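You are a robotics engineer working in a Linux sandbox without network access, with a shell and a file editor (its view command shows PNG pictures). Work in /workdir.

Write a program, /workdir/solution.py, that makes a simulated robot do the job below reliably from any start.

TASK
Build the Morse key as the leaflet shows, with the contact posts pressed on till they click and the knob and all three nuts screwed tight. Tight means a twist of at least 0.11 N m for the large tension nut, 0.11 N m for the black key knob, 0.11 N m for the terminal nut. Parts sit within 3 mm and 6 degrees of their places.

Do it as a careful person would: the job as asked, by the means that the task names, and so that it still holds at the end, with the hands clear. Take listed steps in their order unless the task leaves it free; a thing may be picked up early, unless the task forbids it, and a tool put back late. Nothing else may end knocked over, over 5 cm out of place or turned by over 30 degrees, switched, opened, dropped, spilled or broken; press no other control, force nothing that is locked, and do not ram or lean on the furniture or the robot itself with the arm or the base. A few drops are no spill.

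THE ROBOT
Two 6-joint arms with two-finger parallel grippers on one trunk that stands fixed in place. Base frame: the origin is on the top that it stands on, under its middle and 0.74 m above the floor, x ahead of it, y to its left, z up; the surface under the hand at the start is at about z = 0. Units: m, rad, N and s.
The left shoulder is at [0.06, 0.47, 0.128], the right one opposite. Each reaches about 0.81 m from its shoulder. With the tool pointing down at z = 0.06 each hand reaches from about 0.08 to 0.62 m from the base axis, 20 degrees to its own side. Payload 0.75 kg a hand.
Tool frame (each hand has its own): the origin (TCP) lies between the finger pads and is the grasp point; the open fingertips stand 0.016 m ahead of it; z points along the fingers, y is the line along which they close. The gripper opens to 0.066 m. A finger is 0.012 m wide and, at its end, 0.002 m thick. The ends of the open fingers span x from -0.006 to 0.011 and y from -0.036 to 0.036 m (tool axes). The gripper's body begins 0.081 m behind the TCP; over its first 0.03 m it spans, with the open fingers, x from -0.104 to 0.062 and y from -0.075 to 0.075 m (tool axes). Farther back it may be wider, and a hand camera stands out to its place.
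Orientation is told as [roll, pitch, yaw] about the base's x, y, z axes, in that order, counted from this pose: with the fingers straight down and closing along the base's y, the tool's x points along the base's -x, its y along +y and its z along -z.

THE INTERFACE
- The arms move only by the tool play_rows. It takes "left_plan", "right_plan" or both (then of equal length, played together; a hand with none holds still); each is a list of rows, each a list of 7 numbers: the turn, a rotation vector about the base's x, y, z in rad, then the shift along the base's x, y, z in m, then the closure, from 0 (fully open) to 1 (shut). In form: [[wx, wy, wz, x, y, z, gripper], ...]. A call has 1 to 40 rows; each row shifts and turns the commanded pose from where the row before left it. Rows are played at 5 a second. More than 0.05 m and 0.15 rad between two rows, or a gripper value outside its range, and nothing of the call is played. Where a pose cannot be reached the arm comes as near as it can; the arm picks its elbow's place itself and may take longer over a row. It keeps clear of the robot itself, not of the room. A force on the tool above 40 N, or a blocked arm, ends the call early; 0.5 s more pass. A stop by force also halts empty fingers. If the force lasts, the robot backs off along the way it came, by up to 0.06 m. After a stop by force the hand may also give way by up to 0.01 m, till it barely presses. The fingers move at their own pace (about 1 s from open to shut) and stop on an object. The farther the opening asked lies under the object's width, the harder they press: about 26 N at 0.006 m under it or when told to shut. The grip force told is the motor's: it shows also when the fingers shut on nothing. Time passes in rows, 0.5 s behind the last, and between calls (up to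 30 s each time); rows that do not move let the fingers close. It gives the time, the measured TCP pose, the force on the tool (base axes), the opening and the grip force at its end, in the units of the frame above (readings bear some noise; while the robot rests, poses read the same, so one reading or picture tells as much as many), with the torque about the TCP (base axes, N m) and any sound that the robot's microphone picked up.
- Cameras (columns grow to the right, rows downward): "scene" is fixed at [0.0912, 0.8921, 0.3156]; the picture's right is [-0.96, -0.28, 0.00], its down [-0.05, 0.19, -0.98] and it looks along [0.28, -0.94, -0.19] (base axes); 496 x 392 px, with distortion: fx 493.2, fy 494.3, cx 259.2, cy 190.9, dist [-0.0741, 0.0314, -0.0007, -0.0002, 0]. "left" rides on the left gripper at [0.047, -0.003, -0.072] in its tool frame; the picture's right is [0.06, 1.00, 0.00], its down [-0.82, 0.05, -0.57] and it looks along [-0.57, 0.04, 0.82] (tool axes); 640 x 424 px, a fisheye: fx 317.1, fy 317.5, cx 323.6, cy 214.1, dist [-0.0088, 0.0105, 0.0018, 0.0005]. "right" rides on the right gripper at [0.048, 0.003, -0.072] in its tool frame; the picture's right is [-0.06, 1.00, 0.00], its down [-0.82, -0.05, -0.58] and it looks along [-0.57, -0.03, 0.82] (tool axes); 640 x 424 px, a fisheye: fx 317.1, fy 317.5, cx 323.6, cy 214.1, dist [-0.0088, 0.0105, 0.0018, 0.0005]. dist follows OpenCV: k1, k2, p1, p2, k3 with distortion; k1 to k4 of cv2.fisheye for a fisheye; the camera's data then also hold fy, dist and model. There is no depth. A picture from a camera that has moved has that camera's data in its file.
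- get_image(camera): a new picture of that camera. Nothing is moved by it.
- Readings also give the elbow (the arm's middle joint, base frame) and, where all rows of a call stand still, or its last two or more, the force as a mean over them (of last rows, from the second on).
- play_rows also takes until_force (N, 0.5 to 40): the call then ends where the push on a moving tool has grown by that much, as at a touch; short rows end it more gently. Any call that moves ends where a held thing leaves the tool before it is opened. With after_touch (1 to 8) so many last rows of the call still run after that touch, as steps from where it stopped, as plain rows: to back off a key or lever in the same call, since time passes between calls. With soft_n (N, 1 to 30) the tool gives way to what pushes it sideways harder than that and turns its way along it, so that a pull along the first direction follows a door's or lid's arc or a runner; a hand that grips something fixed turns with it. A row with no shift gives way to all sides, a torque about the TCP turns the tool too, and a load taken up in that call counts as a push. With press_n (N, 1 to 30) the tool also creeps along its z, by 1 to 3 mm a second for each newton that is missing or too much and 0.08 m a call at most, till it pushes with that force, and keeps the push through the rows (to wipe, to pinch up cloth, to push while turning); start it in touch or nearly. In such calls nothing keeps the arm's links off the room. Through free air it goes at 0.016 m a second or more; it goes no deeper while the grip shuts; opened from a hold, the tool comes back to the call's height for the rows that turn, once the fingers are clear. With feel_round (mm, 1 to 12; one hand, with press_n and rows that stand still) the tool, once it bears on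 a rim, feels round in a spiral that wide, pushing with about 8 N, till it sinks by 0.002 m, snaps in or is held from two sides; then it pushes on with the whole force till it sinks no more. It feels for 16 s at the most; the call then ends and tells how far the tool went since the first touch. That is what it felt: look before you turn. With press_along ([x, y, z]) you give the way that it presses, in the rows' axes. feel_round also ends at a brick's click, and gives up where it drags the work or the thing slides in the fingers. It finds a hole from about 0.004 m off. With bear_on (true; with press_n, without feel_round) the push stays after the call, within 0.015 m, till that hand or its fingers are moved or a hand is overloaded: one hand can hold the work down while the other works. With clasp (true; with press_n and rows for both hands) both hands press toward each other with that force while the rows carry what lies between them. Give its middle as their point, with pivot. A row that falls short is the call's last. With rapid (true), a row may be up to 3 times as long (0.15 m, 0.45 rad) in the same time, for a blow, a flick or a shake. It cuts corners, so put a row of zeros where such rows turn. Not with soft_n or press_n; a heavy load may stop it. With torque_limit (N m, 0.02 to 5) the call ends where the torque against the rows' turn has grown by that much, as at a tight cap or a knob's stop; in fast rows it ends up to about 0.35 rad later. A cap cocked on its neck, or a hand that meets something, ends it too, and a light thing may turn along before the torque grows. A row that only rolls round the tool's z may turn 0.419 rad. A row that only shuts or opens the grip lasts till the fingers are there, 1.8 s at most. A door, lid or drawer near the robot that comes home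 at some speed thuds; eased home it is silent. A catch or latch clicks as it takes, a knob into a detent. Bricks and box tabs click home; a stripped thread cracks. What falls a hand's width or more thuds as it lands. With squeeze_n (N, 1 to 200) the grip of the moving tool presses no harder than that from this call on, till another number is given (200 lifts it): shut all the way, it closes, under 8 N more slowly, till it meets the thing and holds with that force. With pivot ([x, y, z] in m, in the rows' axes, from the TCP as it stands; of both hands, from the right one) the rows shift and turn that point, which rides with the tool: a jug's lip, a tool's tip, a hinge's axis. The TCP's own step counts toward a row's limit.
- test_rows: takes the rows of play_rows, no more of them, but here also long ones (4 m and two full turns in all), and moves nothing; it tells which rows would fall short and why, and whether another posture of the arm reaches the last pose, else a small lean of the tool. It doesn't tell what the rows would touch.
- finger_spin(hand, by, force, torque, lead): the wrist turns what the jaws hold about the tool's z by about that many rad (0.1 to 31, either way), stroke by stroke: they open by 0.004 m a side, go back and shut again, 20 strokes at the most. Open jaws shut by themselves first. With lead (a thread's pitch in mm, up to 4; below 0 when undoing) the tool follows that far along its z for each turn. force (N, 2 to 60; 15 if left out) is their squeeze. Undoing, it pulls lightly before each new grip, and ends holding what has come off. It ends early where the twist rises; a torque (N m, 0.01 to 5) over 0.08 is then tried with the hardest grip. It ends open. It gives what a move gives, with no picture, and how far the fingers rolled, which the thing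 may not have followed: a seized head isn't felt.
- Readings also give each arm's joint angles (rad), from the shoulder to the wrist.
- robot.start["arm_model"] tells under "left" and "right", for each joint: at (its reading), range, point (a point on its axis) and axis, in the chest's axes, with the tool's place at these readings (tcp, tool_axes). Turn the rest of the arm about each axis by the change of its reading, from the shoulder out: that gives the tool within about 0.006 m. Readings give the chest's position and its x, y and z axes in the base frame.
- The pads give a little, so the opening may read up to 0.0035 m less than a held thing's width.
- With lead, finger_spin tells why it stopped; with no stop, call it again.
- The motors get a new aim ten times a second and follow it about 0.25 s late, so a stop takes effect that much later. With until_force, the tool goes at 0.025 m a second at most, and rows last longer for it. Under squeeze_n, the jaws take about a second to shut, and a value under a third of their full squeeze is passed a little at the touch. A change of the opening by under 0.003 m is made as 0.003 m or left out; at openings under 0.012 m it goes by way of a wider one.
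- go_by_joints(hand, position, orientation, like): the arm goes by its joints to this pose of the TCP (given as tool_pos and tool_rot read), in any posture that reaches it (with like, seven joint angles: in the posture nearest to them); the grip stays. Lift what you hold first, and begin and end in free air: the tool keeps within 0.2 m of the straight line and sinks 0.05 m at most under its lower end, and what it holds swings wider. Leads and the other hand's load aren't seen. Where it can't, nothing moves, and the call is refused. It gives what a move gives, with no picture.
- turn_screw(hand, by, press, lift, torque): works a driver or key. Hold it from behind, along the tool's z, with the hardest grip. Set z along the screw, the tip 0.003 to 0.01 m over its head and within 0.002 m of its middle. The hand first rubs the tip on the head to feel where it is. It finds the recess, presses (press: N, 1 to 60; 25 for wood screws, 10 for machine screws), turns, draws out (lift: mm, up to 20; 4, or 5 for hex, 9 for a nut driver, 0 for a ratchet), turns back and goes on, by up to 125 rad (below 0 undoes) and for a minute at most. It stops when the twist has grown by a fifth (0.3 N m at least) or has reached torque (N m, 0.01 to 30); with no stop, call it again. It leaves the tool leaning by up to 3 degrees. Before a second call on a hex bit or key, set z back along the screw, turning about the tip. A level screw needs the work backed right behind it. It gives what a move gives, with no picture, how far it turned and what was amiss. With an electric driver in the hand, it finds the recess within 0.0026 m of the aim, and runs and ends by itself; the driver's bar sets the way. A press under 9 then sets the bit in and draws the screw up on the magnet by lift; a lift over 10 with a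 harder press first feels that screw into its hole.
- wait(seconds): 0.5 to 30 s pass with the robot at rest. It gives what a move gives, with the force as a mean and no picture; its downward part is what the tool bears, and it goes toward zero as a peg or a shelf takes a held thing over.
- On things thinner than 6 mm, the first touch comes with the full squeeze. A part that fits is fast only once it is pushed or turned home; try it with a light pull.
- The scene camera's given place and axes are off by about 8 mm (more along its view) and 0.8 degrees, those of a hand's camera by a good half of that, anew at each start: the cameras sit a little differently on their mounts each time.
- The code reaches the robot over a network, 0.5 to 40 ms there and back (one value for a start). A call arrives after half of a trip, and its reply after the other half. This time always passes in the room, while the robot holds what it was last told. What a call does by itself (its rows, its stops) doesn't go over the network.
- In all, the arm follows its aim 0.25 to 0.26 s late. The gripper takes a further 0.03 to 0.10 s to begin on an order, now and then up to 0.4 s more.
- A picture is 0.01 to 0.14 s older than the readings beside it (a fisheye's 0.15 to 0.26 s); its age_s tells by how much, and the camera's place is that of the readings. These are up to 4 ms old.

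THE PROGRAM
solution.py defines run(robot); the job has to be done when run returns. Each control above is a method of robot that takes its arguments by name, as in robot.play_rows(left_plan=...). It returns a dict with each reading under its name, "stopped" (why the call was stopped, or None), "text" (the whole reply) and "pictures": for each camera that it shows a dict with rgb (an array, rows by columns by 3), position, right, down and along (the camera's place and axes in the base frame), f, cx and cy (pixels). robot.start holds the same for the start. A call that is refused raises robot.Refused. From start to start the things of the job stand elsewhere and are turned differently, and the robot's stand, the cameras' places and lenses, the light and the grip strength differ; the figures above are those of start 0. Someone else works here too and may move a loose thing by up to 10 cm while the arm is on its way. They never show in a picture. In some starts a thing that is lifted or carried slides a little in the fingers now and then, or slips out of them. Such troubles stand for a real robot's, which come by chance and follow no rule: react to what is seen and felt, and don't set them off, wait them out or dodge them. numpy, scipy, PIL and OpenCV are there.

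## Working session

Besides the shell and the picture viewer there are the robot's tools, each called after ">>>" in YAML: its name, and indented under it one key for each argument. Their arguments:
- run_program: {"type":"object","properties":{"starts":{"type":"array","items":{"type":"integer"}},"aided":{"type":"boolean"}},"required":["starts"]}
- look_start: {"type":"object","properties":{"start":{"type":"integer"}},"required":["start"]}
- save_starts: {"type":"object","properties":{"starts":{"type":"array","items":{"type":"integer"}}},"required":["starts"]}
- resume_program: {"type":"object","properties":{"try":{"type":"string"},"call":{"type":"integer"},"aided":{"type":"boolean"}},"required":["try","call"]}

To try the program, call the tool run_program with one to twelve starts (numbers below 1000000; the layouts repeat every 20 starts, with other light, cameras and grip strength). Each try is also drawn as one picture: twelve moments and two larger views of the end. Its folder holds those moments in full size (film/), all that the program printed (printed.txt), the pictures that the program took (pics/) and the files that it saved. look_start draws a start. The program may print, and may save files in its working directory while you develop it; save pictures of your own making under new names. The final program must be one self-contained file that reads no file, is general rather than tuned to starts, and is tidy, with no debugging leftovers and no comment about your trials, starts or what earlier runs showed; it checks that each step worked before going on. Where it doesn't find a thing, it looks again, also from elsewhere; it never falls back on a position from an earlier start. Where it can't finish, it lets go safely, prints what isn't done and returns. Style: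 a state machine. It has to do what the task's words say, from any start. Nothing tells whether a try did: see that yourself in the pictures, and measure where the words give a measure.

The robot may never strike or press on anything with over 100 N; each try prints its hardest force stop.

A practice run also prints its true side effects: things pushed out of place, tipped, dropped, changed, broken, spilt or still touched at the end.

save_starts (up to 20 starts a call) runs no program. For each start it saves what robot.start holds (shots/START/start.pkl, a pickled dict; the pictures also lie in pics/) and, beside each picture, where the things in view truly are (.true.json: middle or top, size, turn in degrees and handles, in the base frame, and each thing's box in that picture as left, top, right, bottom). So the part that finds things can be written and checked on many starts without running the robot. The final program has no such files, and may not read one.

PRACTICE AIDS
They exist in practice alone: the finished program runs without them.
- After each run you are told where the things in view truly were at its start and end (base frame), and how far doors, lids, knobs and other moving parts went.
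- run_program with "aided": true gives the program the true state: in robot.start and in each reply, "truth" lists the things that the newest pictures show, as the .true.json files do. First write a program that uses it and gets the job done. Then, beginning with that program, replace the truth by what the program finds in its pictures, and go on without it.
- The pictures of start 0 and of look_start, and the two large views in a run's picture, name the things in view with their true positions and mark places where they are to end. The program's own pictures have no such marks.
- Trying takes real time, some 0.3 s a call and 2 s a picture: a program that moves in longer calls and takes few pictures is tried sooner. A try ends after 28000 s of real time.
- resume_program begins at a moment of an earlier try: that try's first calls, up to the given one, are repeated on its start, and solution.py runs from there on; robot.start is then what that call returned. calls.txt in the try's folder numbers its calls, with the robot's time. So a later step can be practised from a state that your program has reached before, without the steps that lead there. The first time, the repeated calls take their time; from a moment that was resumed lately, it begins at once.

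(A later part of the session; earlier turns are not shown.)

```bash
cd /workdir && ls && wc -l src/*.py dev/*.py
```

```text
dev
pics
runs
shots
solution.py
src
start0
tmp
   110 src/a_basics.py
   103 src/b_shapes.py
   160 src/c_vision.py
    66 src/d_arm.py
   114 src/e_kit.py
   238 src/f_hand.py
    60 src/g_scene.py
   214 src/h_parts.py
   111 src/i_room.py
   150 src/j_plan.py
   107 src/k_bench.py
    34 dev/bundle.py
    30 dev/cal.py
    62 dev/devlib.py
    94 dev/exp.py
    13 dev/kin0.py
    17 dev/kinfit.py
    30 dev/lib.py
    28 dev/mock.py
    41 dev/percept.py
    42 dev/plans.py
    19 dev/show.py
     4 dev/sn.py
    10 dev/view.py
    41 dev/views.py
  1898 total
```

```bash
cd /workdir && cat src/a_basics.py src/b_shapes.py src/c_vision.py
```

```text
import collections
import enum
import itertools
import math

import cv2
import numpy as np
from scipy import ndimage
from scipy.optimize import linear_sum_assignment
from scipy.spatial.transform import Rotation

# --------------------------------------------------------------------------
# Poses (4 x 4 matrices, metres and radians)
# --------------------------------------------------------------------------

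MM = 0.001
DEG = math.pi / 180
X, Y, Z = np.eye(3)
TOOL_DOWN = np.diag([-1.0, 1.0, -1.0])


def norm(v):
    return float(np.linalg.norm(v))


def unit(v):
    v = np.asarray(v, float)
    return v / (np.linalg.norm(v, axis=-1, keepdims=True) + 1e-12)


def skew(v):
    return np.array([[0, -v[2], v[1]], [v[2], 0, -v[0]], [-v[1], v[0], 0]])


def turn(w):
    """Rotation matrix of a rotation vector."""
    return cv2.Rodrigues(np.asarray(w, float))[0]


def about(axis, angle):
    """The rotation about a coordinate axis, for one angle or many."""
    i, j = (axis + 1) % 3, (axis + 2) % 3
    R = np.zeros(np.shape(angle) + (3, 3))
    R[..., axis, axis] = 1
    R[..., i, i] = R[..., j, j] = np.cos(angle)
    R[..., j, i] = np.sin(angle)
    R[..., i, j] = -R[..., j, i]
    return R


def turn_vector(R):
    return Rotation.from_matrix(R).as_rotvec()


def angle_between(a, b):
    return math.acos(max(-1.0, min(1.0, float(unit(a) @ unit(b)))))


def turn_onto(a, b):
    """The least rotation that takes direction a onto direction b."""
    axis = np.cross(a, b)
    if norm(axis) < 1e-9:
        axis = np.cross(a, X if abs(a[0]) < 0.9 else Y)
    return turn(unit(axis) * angle_between(a, b))


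def pose(p=(0, 0, 0), R=np.eye(3)):
    """One pose or many."""
    T = np.zeros(np.broadcast_shapes(np.shape(p)[:-1], R.shape[:-2]) + (4, 4))
    T[..., :3, :3], T[..., :3, 3], T[..., 3, 3] = R, p, 1
    return T


def flat_pose(place):
    """The pose for x, y and a turn about z."""
    return pose((place[0], place[1], 0), about(2, place[2]))


def inverse(T):
    back = np.swapaxes(T[..., :3, :3], -1, -2)
    return pose(-(back @ T[..., :3, 3:])[..., 0], back)


def apply(T, points):
    return np.asarray(points, float) @ T[:3, :3].T + T[:3, 3]


def moved(T, step):
    """T turned about its own origin by step[:3] and shifted by step[3:]."""
    return pose(T[..., :3, 3] + step[3:], turn(step[:3]) @ T[..., :3, :3])


def shifted(T, shift):
    return pose(T[..., :3, 3] + shift, T[..., :3, :3])


def step_between(A, B):
    """The step for which moved(A, step) is B."""
    return np.r_[turn_vector(B[:3, :3] @ A[:3, :3].T), B[:3, 3] - A[:3, 3]]


def heading(angle):
    return np.array([math.cos(angle), math.sin(angle), 0.0])


def tool_axes(yaw=0.0, lean=0.0):
    """Fingers down, closing line level; a lean above 0 lowers the camera's side."""
    return about(2, yaw) @ about(1, -lean) @ TOOL_DOWN


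# --------------------------------------------------------------------------
# Shapes: unions of convex solids, with points along their edges
# --------------------------------------------------------------------------

HULL_PLANES = 14


class Solid:
    """The convex body between two polygons (given in mm) with equally many corners."""

    def __init__(self, low, high, spacing=2.5):
        low, high = np.array(low, float) * MM, np.array(high, float) * MM
        self.corners = np.vstack([low, high])
        middle = self.corners.mean(0)
        low_next, high_next = np.roll(low, -1, 0), np.roll(high, -1, 0)
        spots = np.vstack([(low + high + low_next + high_next) / 4, low.mean(0), high.mean(0)])
        normals = unit(np.vstack([np.cross(high_next - low, high - low_next),
                                  np.cross(low - spots[-2], low_next - spots[-2]).sum(0),
                                  np.cross(high - spots[-1], high_next - spots[-1]).sum(0)]))
        normals *= np.sign(((spots - middle) * normals).sum(1))[:, None]
        self.faces, self.normals, self.spots = [*np.stack([low, low_next, high_next, high], 1), low, high], normals, spots
        n = len(low)
        sides = np.arange(n)
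        start, end = np.vstack([low, high, low]), np.vstack([low_next, high_next, high])
        counts = np.maximum(1, np.round(np.linalg.norm(end - start, axis=1) / MM / spacing + 0.013)).astype(int)
        edge = np.repeat(np.arange(3 * n), counts)
        share = np.concatenate([(np.arange(c) + 0.5) / c for c in counts])
        first = np.r_[sides, sides, sides]
        second = np.r_[np.full(n, n), np.full(n, n + 1), np.roll(sides, 1)]
        self.edges = np.stack([start[edge] + share[:, None] * (end - start)[edge], unit(end - start)[edge],
                               normals[first[edge]], normals[second[edge]]], 1)
        self.crease = (self.edges[:, 2] * self.edges[:, 3]).sum(1) < 0.9
        faces = np.r_[np.linspace(0, n, HULL_PLANES - 2, endpoint=False).astype(int), n, n + 1]
        inset = (0.35 * MM + 0.036 * norm(low[0] - spots[-2]) * (faces < n) * (n > 12))
        self.planes = np.c_[normals[faces], (normals * spots).sum(1)[faces] - inset]


def circle(radius, centre, axis=Z, count=36):
    across = turn_onto(Z, axis)
    angles = np.arange(count) * 2 * math.pi / count
    return centre + 1.002 * radius * (np.outer(np.cos(angles), across[:, 0]) + np.outer(np.sin(angles), across[:, 1]))


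def lathe(profile, at=(0, 0, 0), axis=Z, count=36):
    """Solids of revolution from (radius, height) points in mm."""
    at = np.array(at, float)
    return [Solid(circle(r0, at + axis * z0, axis, count), circle(r1, at + axis * z1, axis, count), 1.5)
            for (r0, z0), (r1, z1) in zip(profile, profile[1:]) if z1 > z0]


def block(x0, x1, y0, y1, z0, z1, spacing=2.5):
    outline = [(x0, y0), (x1, y0), (x1, y1), (x0, y1)]
    return [Solid([c + (z0,) for c in outline], [c + (z1,) for c in outline], spacing)]


def rim(radius, at, normal=Z):
    """The edge points of a hole's mouth in a face."""
    points = circle(radius, np.array(at, float), normal, 14) * MM
    along = unit(np.roll(points, -1, 0) - np.roll(points, 1, 0))
    normals = np.tile(normal, (len(points), 1))
    return np.stack([points, along, normals, normals], 1)


class Shape:
    def __init__(self, solids, rims=()):
        self.solids, self.rims = solids, rims
        self.edges = np.concatenate([s.edges for s in solids] + list(rims))
        self.crease = np.concatenate([s.crease for s in solids] + [np.ones(len(r), bool) for r in rims])
        self.planes = np.array([s.planes for s in solids])
        self.corners = np.vstack([s.corners for s in solids])

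    def hides(self, points, eye):
        """Which points the shape hides from the eye (all in the shape's own frame)."""
        normals = self.planes[..., :3]
        room = self.planes[..., 3:] - normals @ points.T
        rate = normals @ (eye - points).T
        reach = room / np.where(np.abs(rate) < 1e-12, 1e-12, rate)
        enters = np.where(rate < 0, reach, 0.0).max(1).clip(0)
        leaves = np.where(rate >= 0, reach, 1.0).min(1).clip(None, 1)
        return (leaves > enters).any(0)

    def seen_from(self, eye, outline_only=False):
        """Indices of the edge points that show."""
        sight = eye - self.edges[:, 0]
        first = (sight * self.edges[:, 2]).sum(1) > 0
        second = (sight * self.edges[:, 3]).sum(1) > 0
        shown = first != second
        if not outline_only:
            shown |= first & second & self.crease
        index = np.flatnonzero(shown)
        return index[~self.hides(self.edges[index, 0], eye)]


def finger(side):
    """A finger in the tool's frame, with its gripping edge at y = 0."""
    def level(near, far, inner, outer, z):
        return [(near, side * inner, z), (far, side * inner, z), (far, side * outer, z), (near, side * outer, z)]
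    blade = Solid(level(8.32, -1.81, 0, 1.15, 16), level(23.35, -27.31, 6.97, 30.63, -56), 1.5)
    root = Solid(level(17, -27, 7, 32, -54), level(26, -27, 7, 36, -76))
    return Shape([blade, root] + lathe([(11.5, 6), (11.5, 28)], (16.5, 0, -49), Y * side, 24))


FINGERS = {side: finger(side) for side in (-1, 1)}
# --------------------------------------------------------------------------
# Pictures, and fitting shapes to the edges in them
# --------------------------------------------------------------------------

OPPONENT = np.array([[0.3, 0.5, 0.2], [0.9, -0.9, 0.0], [0.3, 0.3, -0.6]], np.float32)
PEAKS = 4


class View:
    """A fisheye picture with the pose of its camera."""

    def __init__(self, picture):
        self.rgb = picture["rgb"]
        self.focal = np.array([picture["f"], picture.get("fy", picture["f"])])
        self.centre = np.array([picture["cx"], picture["cy"]])
        self.lens = np.array(picture["dist"][:4])
        axes = np.array([picture["right"], picture["down"], picture["along"]]).T
        self.told = pose(picture["position"], Rotation.from_matrix(axes).as_matrix())
        self.camera = self.told
        rows, columns = np.indices(self.rgb.shape[:2])
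        self.free = (np.hypot(columns - self.centre[0], rows - self.centre[1]) < 1.05 * self.focal[0]).astype(np.uint8)

    def pixels(self, local):
        """Where points given in the camera's frame show."""
        off = np.hypot(local[..., 0], local[..., 1]) + 1e-12
        angle = np.arctan2(off, local[..., 2])
        square, k = np.minimum(angle * angle, 1.7), self.lens
        scale = angle * (1 + square * (k[0] + square * (k[1] + square * (k[2] + square * k[3])))) / off
        return local[..., :2] * scale[..., None] * self.focal + self.centre

    def project(self, points):
        return self.pixels((np.asarray(points, float) - self.camera[:3, 3]) @ self.camera[:3, :3])

    def rays(self, pixels):
        flat = (np.asarray(pixels, float) - self.centre) / self.focal
        radius = np.linalg.norm(flat, axis=-1, keepdims=True) + 1e-12
        angle, k = radius, self.lens
        for _ in range(5):
            square = angle * angle
            angle = radius / (1 + square * (k[0] + square * (k[1] + square * (k[2] + square * k[3]))))
        return np.concatenate([flat / radius * np.sin(angle), np.cos(angle)], -1) @ self.camera[:3, :3].T

    def on_level(self, pixels, height):
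        rays = self.rays(pixels)
        return self.camera[:3, 3] + rays * ((height - self.camera[2, 3]) / np.minimum(rays[..., 2:], -1e-3))

    def sample(self, image, pixels):
        grid = np.clip(np.atleast_2d(pixels), -9, 9999).astype(np.float32)
        found = cv2.remap(image, grid.reshape(len(grid), -1, 2), None, cv2.INTER_LINEAR)
        return found.reshape(np.shape(pixels)[:-1] + image.shape[2:])

    def shows(self, pixels):
        return self.sample(self.free, pixels) > 0 if len(pixels) else np.zeros(0, bool)


def any_contrast(slope, level):
    return np.linalg.norm(slope @ OPPONENT.T, axis=-1) / (1.0 + 0.02 * level.mean(-1))


def darker_inside(slope, level):
    return slope.mean(-1) / (2.0 + 0.06 * level.mean(-1))


def brighter_inside(slope, level):
    return -darker_inside(slope, level)


def greener_outside(slope, level):
    red, green = level[..., 0] + 4, level[..., 1] + 4
    return (slope[..., 1] / green - slope[..., 0] / red) / 0.02


class Probes:
    """Edge points of a shape in one picture, each with the picture's edges found across it."""

    def __init__(self, view, shape, local, span, contrast=any_contrast, screens=(), chosen=None):
        self.view = view
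        eye = inverse(local)[:3, 3]
        index = shape.seen_from(eye, contrast is not any_contrast)
        if chosen is not None:
            index = index[chosen[index]]
        index = index[view.shows(view.pixels(apply(local, shape.edges[index, 0])))]
        for screen, screen_local in screens:
            back = inverse(screen_local)
            index = index[~screen.hides(apply(back @ local, shape.edges[index, 0]), back[:3, 3])]
        edges = shape.edges[index]
        self.index, self.points = index, edges[:, 0]
        self.pixels = view.pixels(apply(local, self.points))
        along = unit(view.pixels(apply(local, self.points + 1e-4 * edges[:, 1])) - self.pixels)
        outward = view.pixels(apply(local, self.points + 1e-4 * (edges[:, 2] + edges[:, 3]))) - self.pixels
        self.across = along[:, ::-1] * (1, -1)
        self.across *= np.where((self.across * outward).sum(1) < 0, -1, 1)[:, None]
        self.offsets = np.zeros((len(index), PEAKS))
        self.strengths = np.zeros((len(index), PEAKS))
        if len(index):
            self._search(along, span, contrast)

    def _search(self, along, span, contrast):
        stride = max(1.0, span / 14)
        steps = np.arange(-math.ceil(span / stride) - 2, math.ceil(span / stride) + 3) * stride
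        line = self.pixels[:, None] + steps[None, :, None] * self.across[:, None]
        values = np.mean([self.view.sample(self.view.rgb, line + side * along[:, None]) for side in (-1.2, 0, 1.2)], 0)
        slope = (values[:, 2:] - values[:, :-2]) / 2
        level = (values[:, 2:] + values[:, 1:-1] + values[:, :-2]) / 3
        free = self.view.shows(line)
        strength = contrast(slope, level)
        before, here, after = strength[:, :-2], strength[:, 1:-1], strength[:, 2:]
        peak = (here > before) & (here >= after) & (here > 0) & free[:, :-4] & free[:, 4:]
        size = np.linalg.norm(slope @ OPPONENT.T, axis=-1) if contrast is not greener_outside else strength
        bend = np.minimum(size[:, :-2] - 2 * size[:, 1:-1] + size[:, 2:], -1e-6)
        places = steps[2:-2] + stride * np.clip((size[:, :-2] - size[:, 2:]) / (2 * bend), -0.9, 0.9)
        here = np.where(peak, here, 0.0)
        best = np.argsort(-here, axis=1)[:, :PEAKS]
        self.offsets = np.take_along_axis(places, best, 1)
        strongest = np.take_along_axis(here, best, 1)
        self.strengths = strongest ** 2 / (strongest ** 2 + 1.0 + (0.25 * strongest[:, :1]) ** 2)

    def shift(self, local):
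        """How far across its edge each point lies from where it was probed."""
        return ((self.view.pixels(apply(local, self.points)) - self.pixels) * self.across).sum(1)

    def match(self, shift, blur):
        """Each point's distance to the picture's edge, and how much it counts."""
        misses = self.offsets - shift[:, None]
        votes = self.strengths * np.exp(-0.5 * (misses / blur) ** 2)
        total = votes.sum(1)
        return (votes * misses).sum(1) / (total + 1e-9), total / (total + 0.15)

    def support(self, shift, blur=0.9):
        return (self.strengths * np.exp(-0.5 * ((self.offsets - shift[:, None]) / blur) ** 2)).max(1)


def adjust(probe, place, start, spread, spans=(10, 4), centre=None):
    """Fit numbers to edges.

    place(numbers) gives shapes' poses in their cameras' frames, probe(poses, span) their Probes;
    spread tells how far each number is expected to lie from centre.
    Returns the numbers, their covariance and the support of each edge point.
    """
    numbers = np.array(start, float)
    centre = numbers.copy() if centre is None else centre
    prior = np.diag(1 / np.square(spread)) if np.ndim(spread) == 1 else np.linalg.inv(spread)
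    for span in spans:
        poses = place(numbers)
        probes = probe(poses, span)
        nudged = [place(numbers + 1e-5 * e) for e in np.eye(len(numbers))]
        slopes = np.vstack([np.stack([p.shift(n[i]) for n in nudged], 1) for i, p in enumerate(probes)]) / 1e-5
        cuts = np.cumsum([len(p.points) for p in probes])[:-1]
        step = np.zeros(len(numbers))
        for blur in np.repeat(np.geomspace(0.45 * span, max(0.7, 0.12 * span), 4), 2):
            found = [p.match(s, blur) for p, s in zip(probes, np.split(slopes @ step, cuts))]
            misses, weights = (np.concatenate(x) for x in zip(*found))
            weighted = slopes.T * (weights / (1.0 + blur * blur))
            information = weighted @ slopes + prior
            step += np.linalg.solve(information, weighted @ misses + prior @ (centre - numbers - step))
        support = [p.support(s) for p, s in zip(probes, np.split(slopes @ step, cuts))]
        numbers = numbers + step
    return numbers, np.linalg.inv(information), support
```

```bash
cd /workdir && cat src/d_arm.py src/e_kit.py
```

```text
# --------------------------------------------------------------------------
# An arm's kinematics
# --------------------------------------------------------------------------

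MOVING_JOINTS = [0, 1, 3, 4, 5, 6]
TOOL_IN_WRIST = np.array([[0, 0, 1.0], [0, 1, 0], [-1, 0, 0]])
ELBOW_OFFSET = math.atan2(0.05955, 0.3)
LEAST_BEND = 0.25
LOWEST_ANGLES = np.array([-2.0, -0.7, 0.49, -2.4, 0.35, -2.9])
HIGHEST_ANGLES = np.array([2.0, 1.17, 2.75, 2.4, 2.02, 2.9])


class Arm:
    """Waist, shoulder, elbow and a spherical wrist; the left arm's angles are mirrored onto the right's."""

    def __init__(self, start, side):
        model = start["arm_model"][side]
        points = np.array(model["point"])
        mirror = math.copysign(1, model["axis"][0][2])
        self.signs = np.array([mirror, 1, 1, mirror, 1, mirror])
        self.shoulder = points[1] + start["chest position"]
        self.upper = norm(points[3] - points[1])
        self.fore = norm(points[5] - points[3])
        self.hand = norm(model["tcp"] - points[5])

    def angles(self, reading):
        return np.array(reading)[MOVING_JOINTS] * self.signs

    def forward(self, q):
        """The tool's pose, and its turn and shift per radian of each joint."""
        waist = about(2, q[0])
        elbow = self.shoulder + self.upper * (waist @ about(1, q[1] + ELBOW_OFFSET))[:, 2]
        forearm = waist @ about(1, q[1] + q[2] - math.pi / 2)
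        wrist = elbow + self.fore * forearm[:, 0]
        rolled = forearm @ about(0, q[3])
        hand = rolled @ about(1, q[4]) @ about(0, q[5])
        tcp = wrist + self.hand * hand[:, 0]
        axes = np.array([Z, waist[:, 1], waist[:, 1], forearm[:, 0], rolled[:, 1], hand[:, 0]])
        places = np.array([self.shoulder, self.shoulder, elbow, wrist, wrist, wrist])
        return pose(tcp, hand @ TOOL_IN_WRIST), np.vstack([axes.T, np.cross(axes, tcp - places).T])

    def backward(self, T):
        """The joint angles, elbow up, for one tool pose or many; what is out of reach is drawn nearer."""
        way = T[..., :3, 3] - self.hand * T[..., :3, 2] - self.shoulder
        level = np.hypot(way[..., 0], way[..., 1])
        span = np.clip(np.hypot(level, way[..., 2]), 0.05, (self.upper + self.fore) * math.cos(LEAST_BEND / 2))
        waist, rise = np.arctan2(way[..., 1], way[..., 0]), np.arctan2(way[..., 2], level)
        upper = rise + np.arccos((self.upper ** 2 + span ** 2 - self.fore ** 2) / (2 * self.upper * span))
        fore = rise - np.arccos((self.fore ** 2 + span ** 2 - self.upper ** 2) / (2 * self.fore * span))
        W = np.swapaxes(about(2, waist) @ about(1, -fore), -1, -2) @ T[..., :3, :3] @ TOOL_IN_WRIST.T
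        return np.stack([waist, math.pi / 2 - upper - ELBOW_OFFSET, upper - fore + ELBOW_OFFSET,
                         np.arctan2(W[..., 1, 0], -W[..., 2, 0]), np.arccos(np.clip(W[..., 0, 0], -1, 1)),
                         np.arctan2(W[..., 0, 1], W[..., 0, 2])], -1)

    def loads(self, q):
        """The weight's torque on shoulder and elbow."""
        elbow = 3.65 * np.sin(q[..., 1] + q[..., 2])
        return np.stack([elbow + 6.5 * np.sin(q[..., 1] + ELBOW_OFFSET), elbow], -1)

    def sag(self, q):
        """How far each joint's aim has to lie from where the joint is to rest."""
        return -np.array([0, 3.3e-3 * self.loads(q)[0], 5e-3, 0, 1.5e-3, 0])

    def play(self, q):
        """How far each joint's aim runs ahead before friction lets the joint follow."""
        return np.array([3.5, 10 + 1.3 * self.loads(q)[0], 7.5, 3, 5.5, 3.5]) * 1e-3
# --------------------------------------------------------------------------
# The kit. Its frame lies on the table under the base's middle, x toward the terminals.
# --------------------------------------------------------------------------

BOARD_HALF = np.array([0.140, 0.300])
BOARD_TOP = 0.010
BASE_HALF = np.array([0.078, 0.052])
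BASE_TOP = 0.0284
FRONT_PIN, REAR_PIN, ROD = (-42.3, 0), (50.5, 0), (-14.1, 0)
CRADLE_PINS = (14.1, -23.2), (14.1, 23.2)
LINE, EARTH = (58.5, -38.2), (58.5, 38.2)
LEVER_STUD, LEVER_HOLE, LEVER_AXLE = -62.3, -6.6, 21.5


def pin(at, low, top):
    return lathe([(2.4, low), (2.4, top - 2), (1.1, top)], at + (0,), count=18)


def rectangle(x, y, z):
    return [(-x, -y, z), (x, -y, z), (x, y, z), (-x, y, z)]


def cradle_shape():
    solids = block(-10, 10, -30, 30, 0, 7)
    for y0, y1 in ((-15.1, -7.1), (7.1, 15.1)):
        solids += block(-10, 10, y0, y1, 7, 22.2)
        for (x0, x1), (a, b) in (((-10, -3.3), (-8.15, -5.5)), ((3.3, 10), (5.5, 8.15))):
            solids += block(x0, x1, y0, y1, 22.2, 30.75)
            solids.append(Solid([(x0, y0, 30.75), (x1, y0, 30.75), (x1, y1, 30.75), (x0, y1, 30.75)],
                                [(a, y0, 33), (b, y0, 33), (b, y1, 33), (a, y1, 33)]))
    return Shape(solids, [rim(2.9, (0, y, 7)) for y in (-23.25, 23.25)])


def lever_shape():
    solids = block(-70, 70, -5.9, 5.9, 0, 9.8, 3) + pin((LEVER_STUD, 0), 9.8, 24)
    return Shape(solids + lathe([(2.4, -17), (2.4, 17)], (LEVER_AXLE, 0, 5), Y, 18), [rim(3.5, (LEVER_HOLE, 0, 9.8))])


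def turned_shape(profile, lower_hole, upper_hole):
    holes = [rim(r, (0, 0, z), way) for r, z, way in ((lower_hole, 0, -Z), (upper_hole, profile[-1][1], Z)) if r]
    return Shape(lathe(profile), holes)


def nut_shape(radius):
    return turned_shape([(5.7, 0), (5.7, 4.1), (radius, 4.1), (radius, 13)], 3.2, 2.58)


BOARD = Shape(block(-139.7, 139.7, -299.5, 299.5, 1.0, 10, 6))
BASE = Shape([Solid(rectangle(76.95, 51, 10), rectangle(78.2, 52.2, 25.6), 3),
              Solid(rectangle(78.2, 52.2, 25.6), rectangle(75.5, 49.5, 28.3), 3)])
FITTINGS = Shape(pin(FRONT_PIN, 33.9, 36) + pin(REAR_PIN, 33.9, 36) + pin(ROD, 61, 75.3)
                 + [s for at in CRADLE_PINS for s in pin(at, 36.9, 39)]
                 + [s for at in (LINE, EARTH)
                    for s in pin(at, 37.9, 50.8) + lathe([(7.95, 28.5), (7.95, 29.25)], at + (0,))])
FIXTURES = Shape(block(-45, 45, 290, 298, 10, 24) + block(-45, 45, -298, -290, 10, 24)
                 + block(42, 48, -196, -156, 10, 18) + block(-48, -42, -196, -156, 10, 18)
                 + lathe([(9, 10), (9, 18)], (60, -240, 0)))
LABELS = Shape(block(-137, -123, 221, 294, 10, 10.2))
LEAFLET = Shape([Solid([(0, -210, 0), (60, -210, 0), (60, 210, 0), (0, 210, 0)],
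                       [(125, -210, 265), (127, -210, 265), (127, 210, 265), (125, 210, 265)], 8)])
TRUNK = Shape(lathe([(80, 0), (80, 600)], count=12))
GREY, BRASS, RED_PAINT, GREEN_PAINT, BROWN = range(5)


class Kind:
    """A kind of part; its frame lies in its underside, z up as it is fitted.

    It is gripped across y, where it is so wide, at one of the heights (the best comes first; all in mm).
    Its tone is its blueness and brightness against the board's.
    """

    def __init__(self, name, shape, paint, width, heights, most_lean=18, round_=True, two_way=False, tone=None):
        self.name, self.shape, self.paint, self.tone = name, shape, paint, tone
        self.width, self.heights, self.most_lean = width * MM, np.array(heights) * MM, most_lean * DEG
        self.round, self.two_way = round_, two_way
        self.height = shape.corners[:, 2].max()
        self.radius = np.hypot(*shape.corners[:, :2].T).max()
        self.middle = Z * (self.height / 2 if round_ else self.heights[0])
        self.points = shape.edges[::max(1, len(shape.edges) // 90), 0]


COLLAR = turned_shape([(7.5, 0), (7.5, 9.8)], 2.9, 2.9)
POST = Kind("contact post", turned_shape([(7, 0), (7, 17), (3, 20)], 3.2, 0), GREY, 14, (10, 12.5, 8), 9, tone=(0.16, 0.15))
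SPRING = Kind("coil spring", turned_shape([(5.9, 0), (5.9, 20)], 4.3, 4.3), GREY, 12, (11, 14, 8),
              two_way=True, tone=(0.13, -0.2))
CRADLE = Kind("brass bearing cradle", cradle_shape(), BRASS, 30, (19, 22), round_=False)
RED = Kind("red collar", COLLAR, RED_PAINT, 15, (5.8, 7.3), two_way=True)
GREEN = Kind("green collar", COLLAR, GREEN_PAINT, 15, (5.8, 7.3), two_way=True)
NUT = Kind("terminal nut", nut_shape(8.2), GREY, 16.4, (8.6, 10.3), 7, tone=(0.16, 0.15))
LEVER = Kind("brass key lever", lever_shape(), BRASS, 12, (6, 8), round_=False)
PLATE = Kind("brown finger plate", turned_shape([(20, 0), (20, 4.3)], 2.85, 2.85), BROWN, 40, (2, 4.7), two_way=True)
BUSH = Kind("white bush", turned_shape([(8, 0), (8, 7.8)], 2.85, 2.85), GREY, 16, (5.4, 6.6), two_way=True, tone=(0.09, 0.3))
KNOB = Kind("black key knob", turned_shape([(7.1, 0), (7.1, 11), (13.5, 13.8), (13.5, 22.5), (9.7, 26.3), (1, 28.3)], 3, 0),
            GREY, 27, (18.5, 20.5), 7, tone=(0.17, -0.7))
TENSION_NUT = Kind("large tension nut", nut_shape(10.7), BRASS, 21.4, (8.6, 10.3), 7)
KINDS = [POST, SPRING, CRADLE, RED, GREEN, NUT, LEVER, PLATE, BUSH, KNOB, TENSION_NUT]


class Step:
    """A part's place on the base or on the lever, the tip of what it goes over, and its thread's length (all in mm)."""

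    def __init__(self, kind, at, level, tip, thread=0.0, on_lever=False):
        self.kind, self.on_lever = kind, on_lever
        self.place = pose(np.array(at + (level,)) * MM)
        self.rise, self.thread = (tip - level) * MM, thread * MM


STEPS = [Step(POST, FRONT_PIN, 28.4, 36), Step(POST, REAR_PIN, 28.4, 36),
         Step(SPRING, ROD, 28.4, 75.3), Step(CRADLE, (14.1, 0), 28.4, 39),
         Step(RED, LINE, 30, 50.8), Step(GREEN, EARTH, 30, 50.8),
         Step(NUT, LINE, 40, 50.8, 4.8), Step(NUT, EARTH, 40, 50.8, 4.8),
         Step(LEVER, (-7.4, 0), 48.3, 75.3),
         Step(PLATE, (LEVER_STUD, 0), 9.8, 24, on_lever=True), Step(BUSH, ROD, 58, 75.3),
         Step(TENSION_NUT, ROD, 66, 75.3, 4.8), Step(KNOB, (LEVER_STUD, 0), 14.2, 24, 4.8, on_lever=True)]
```

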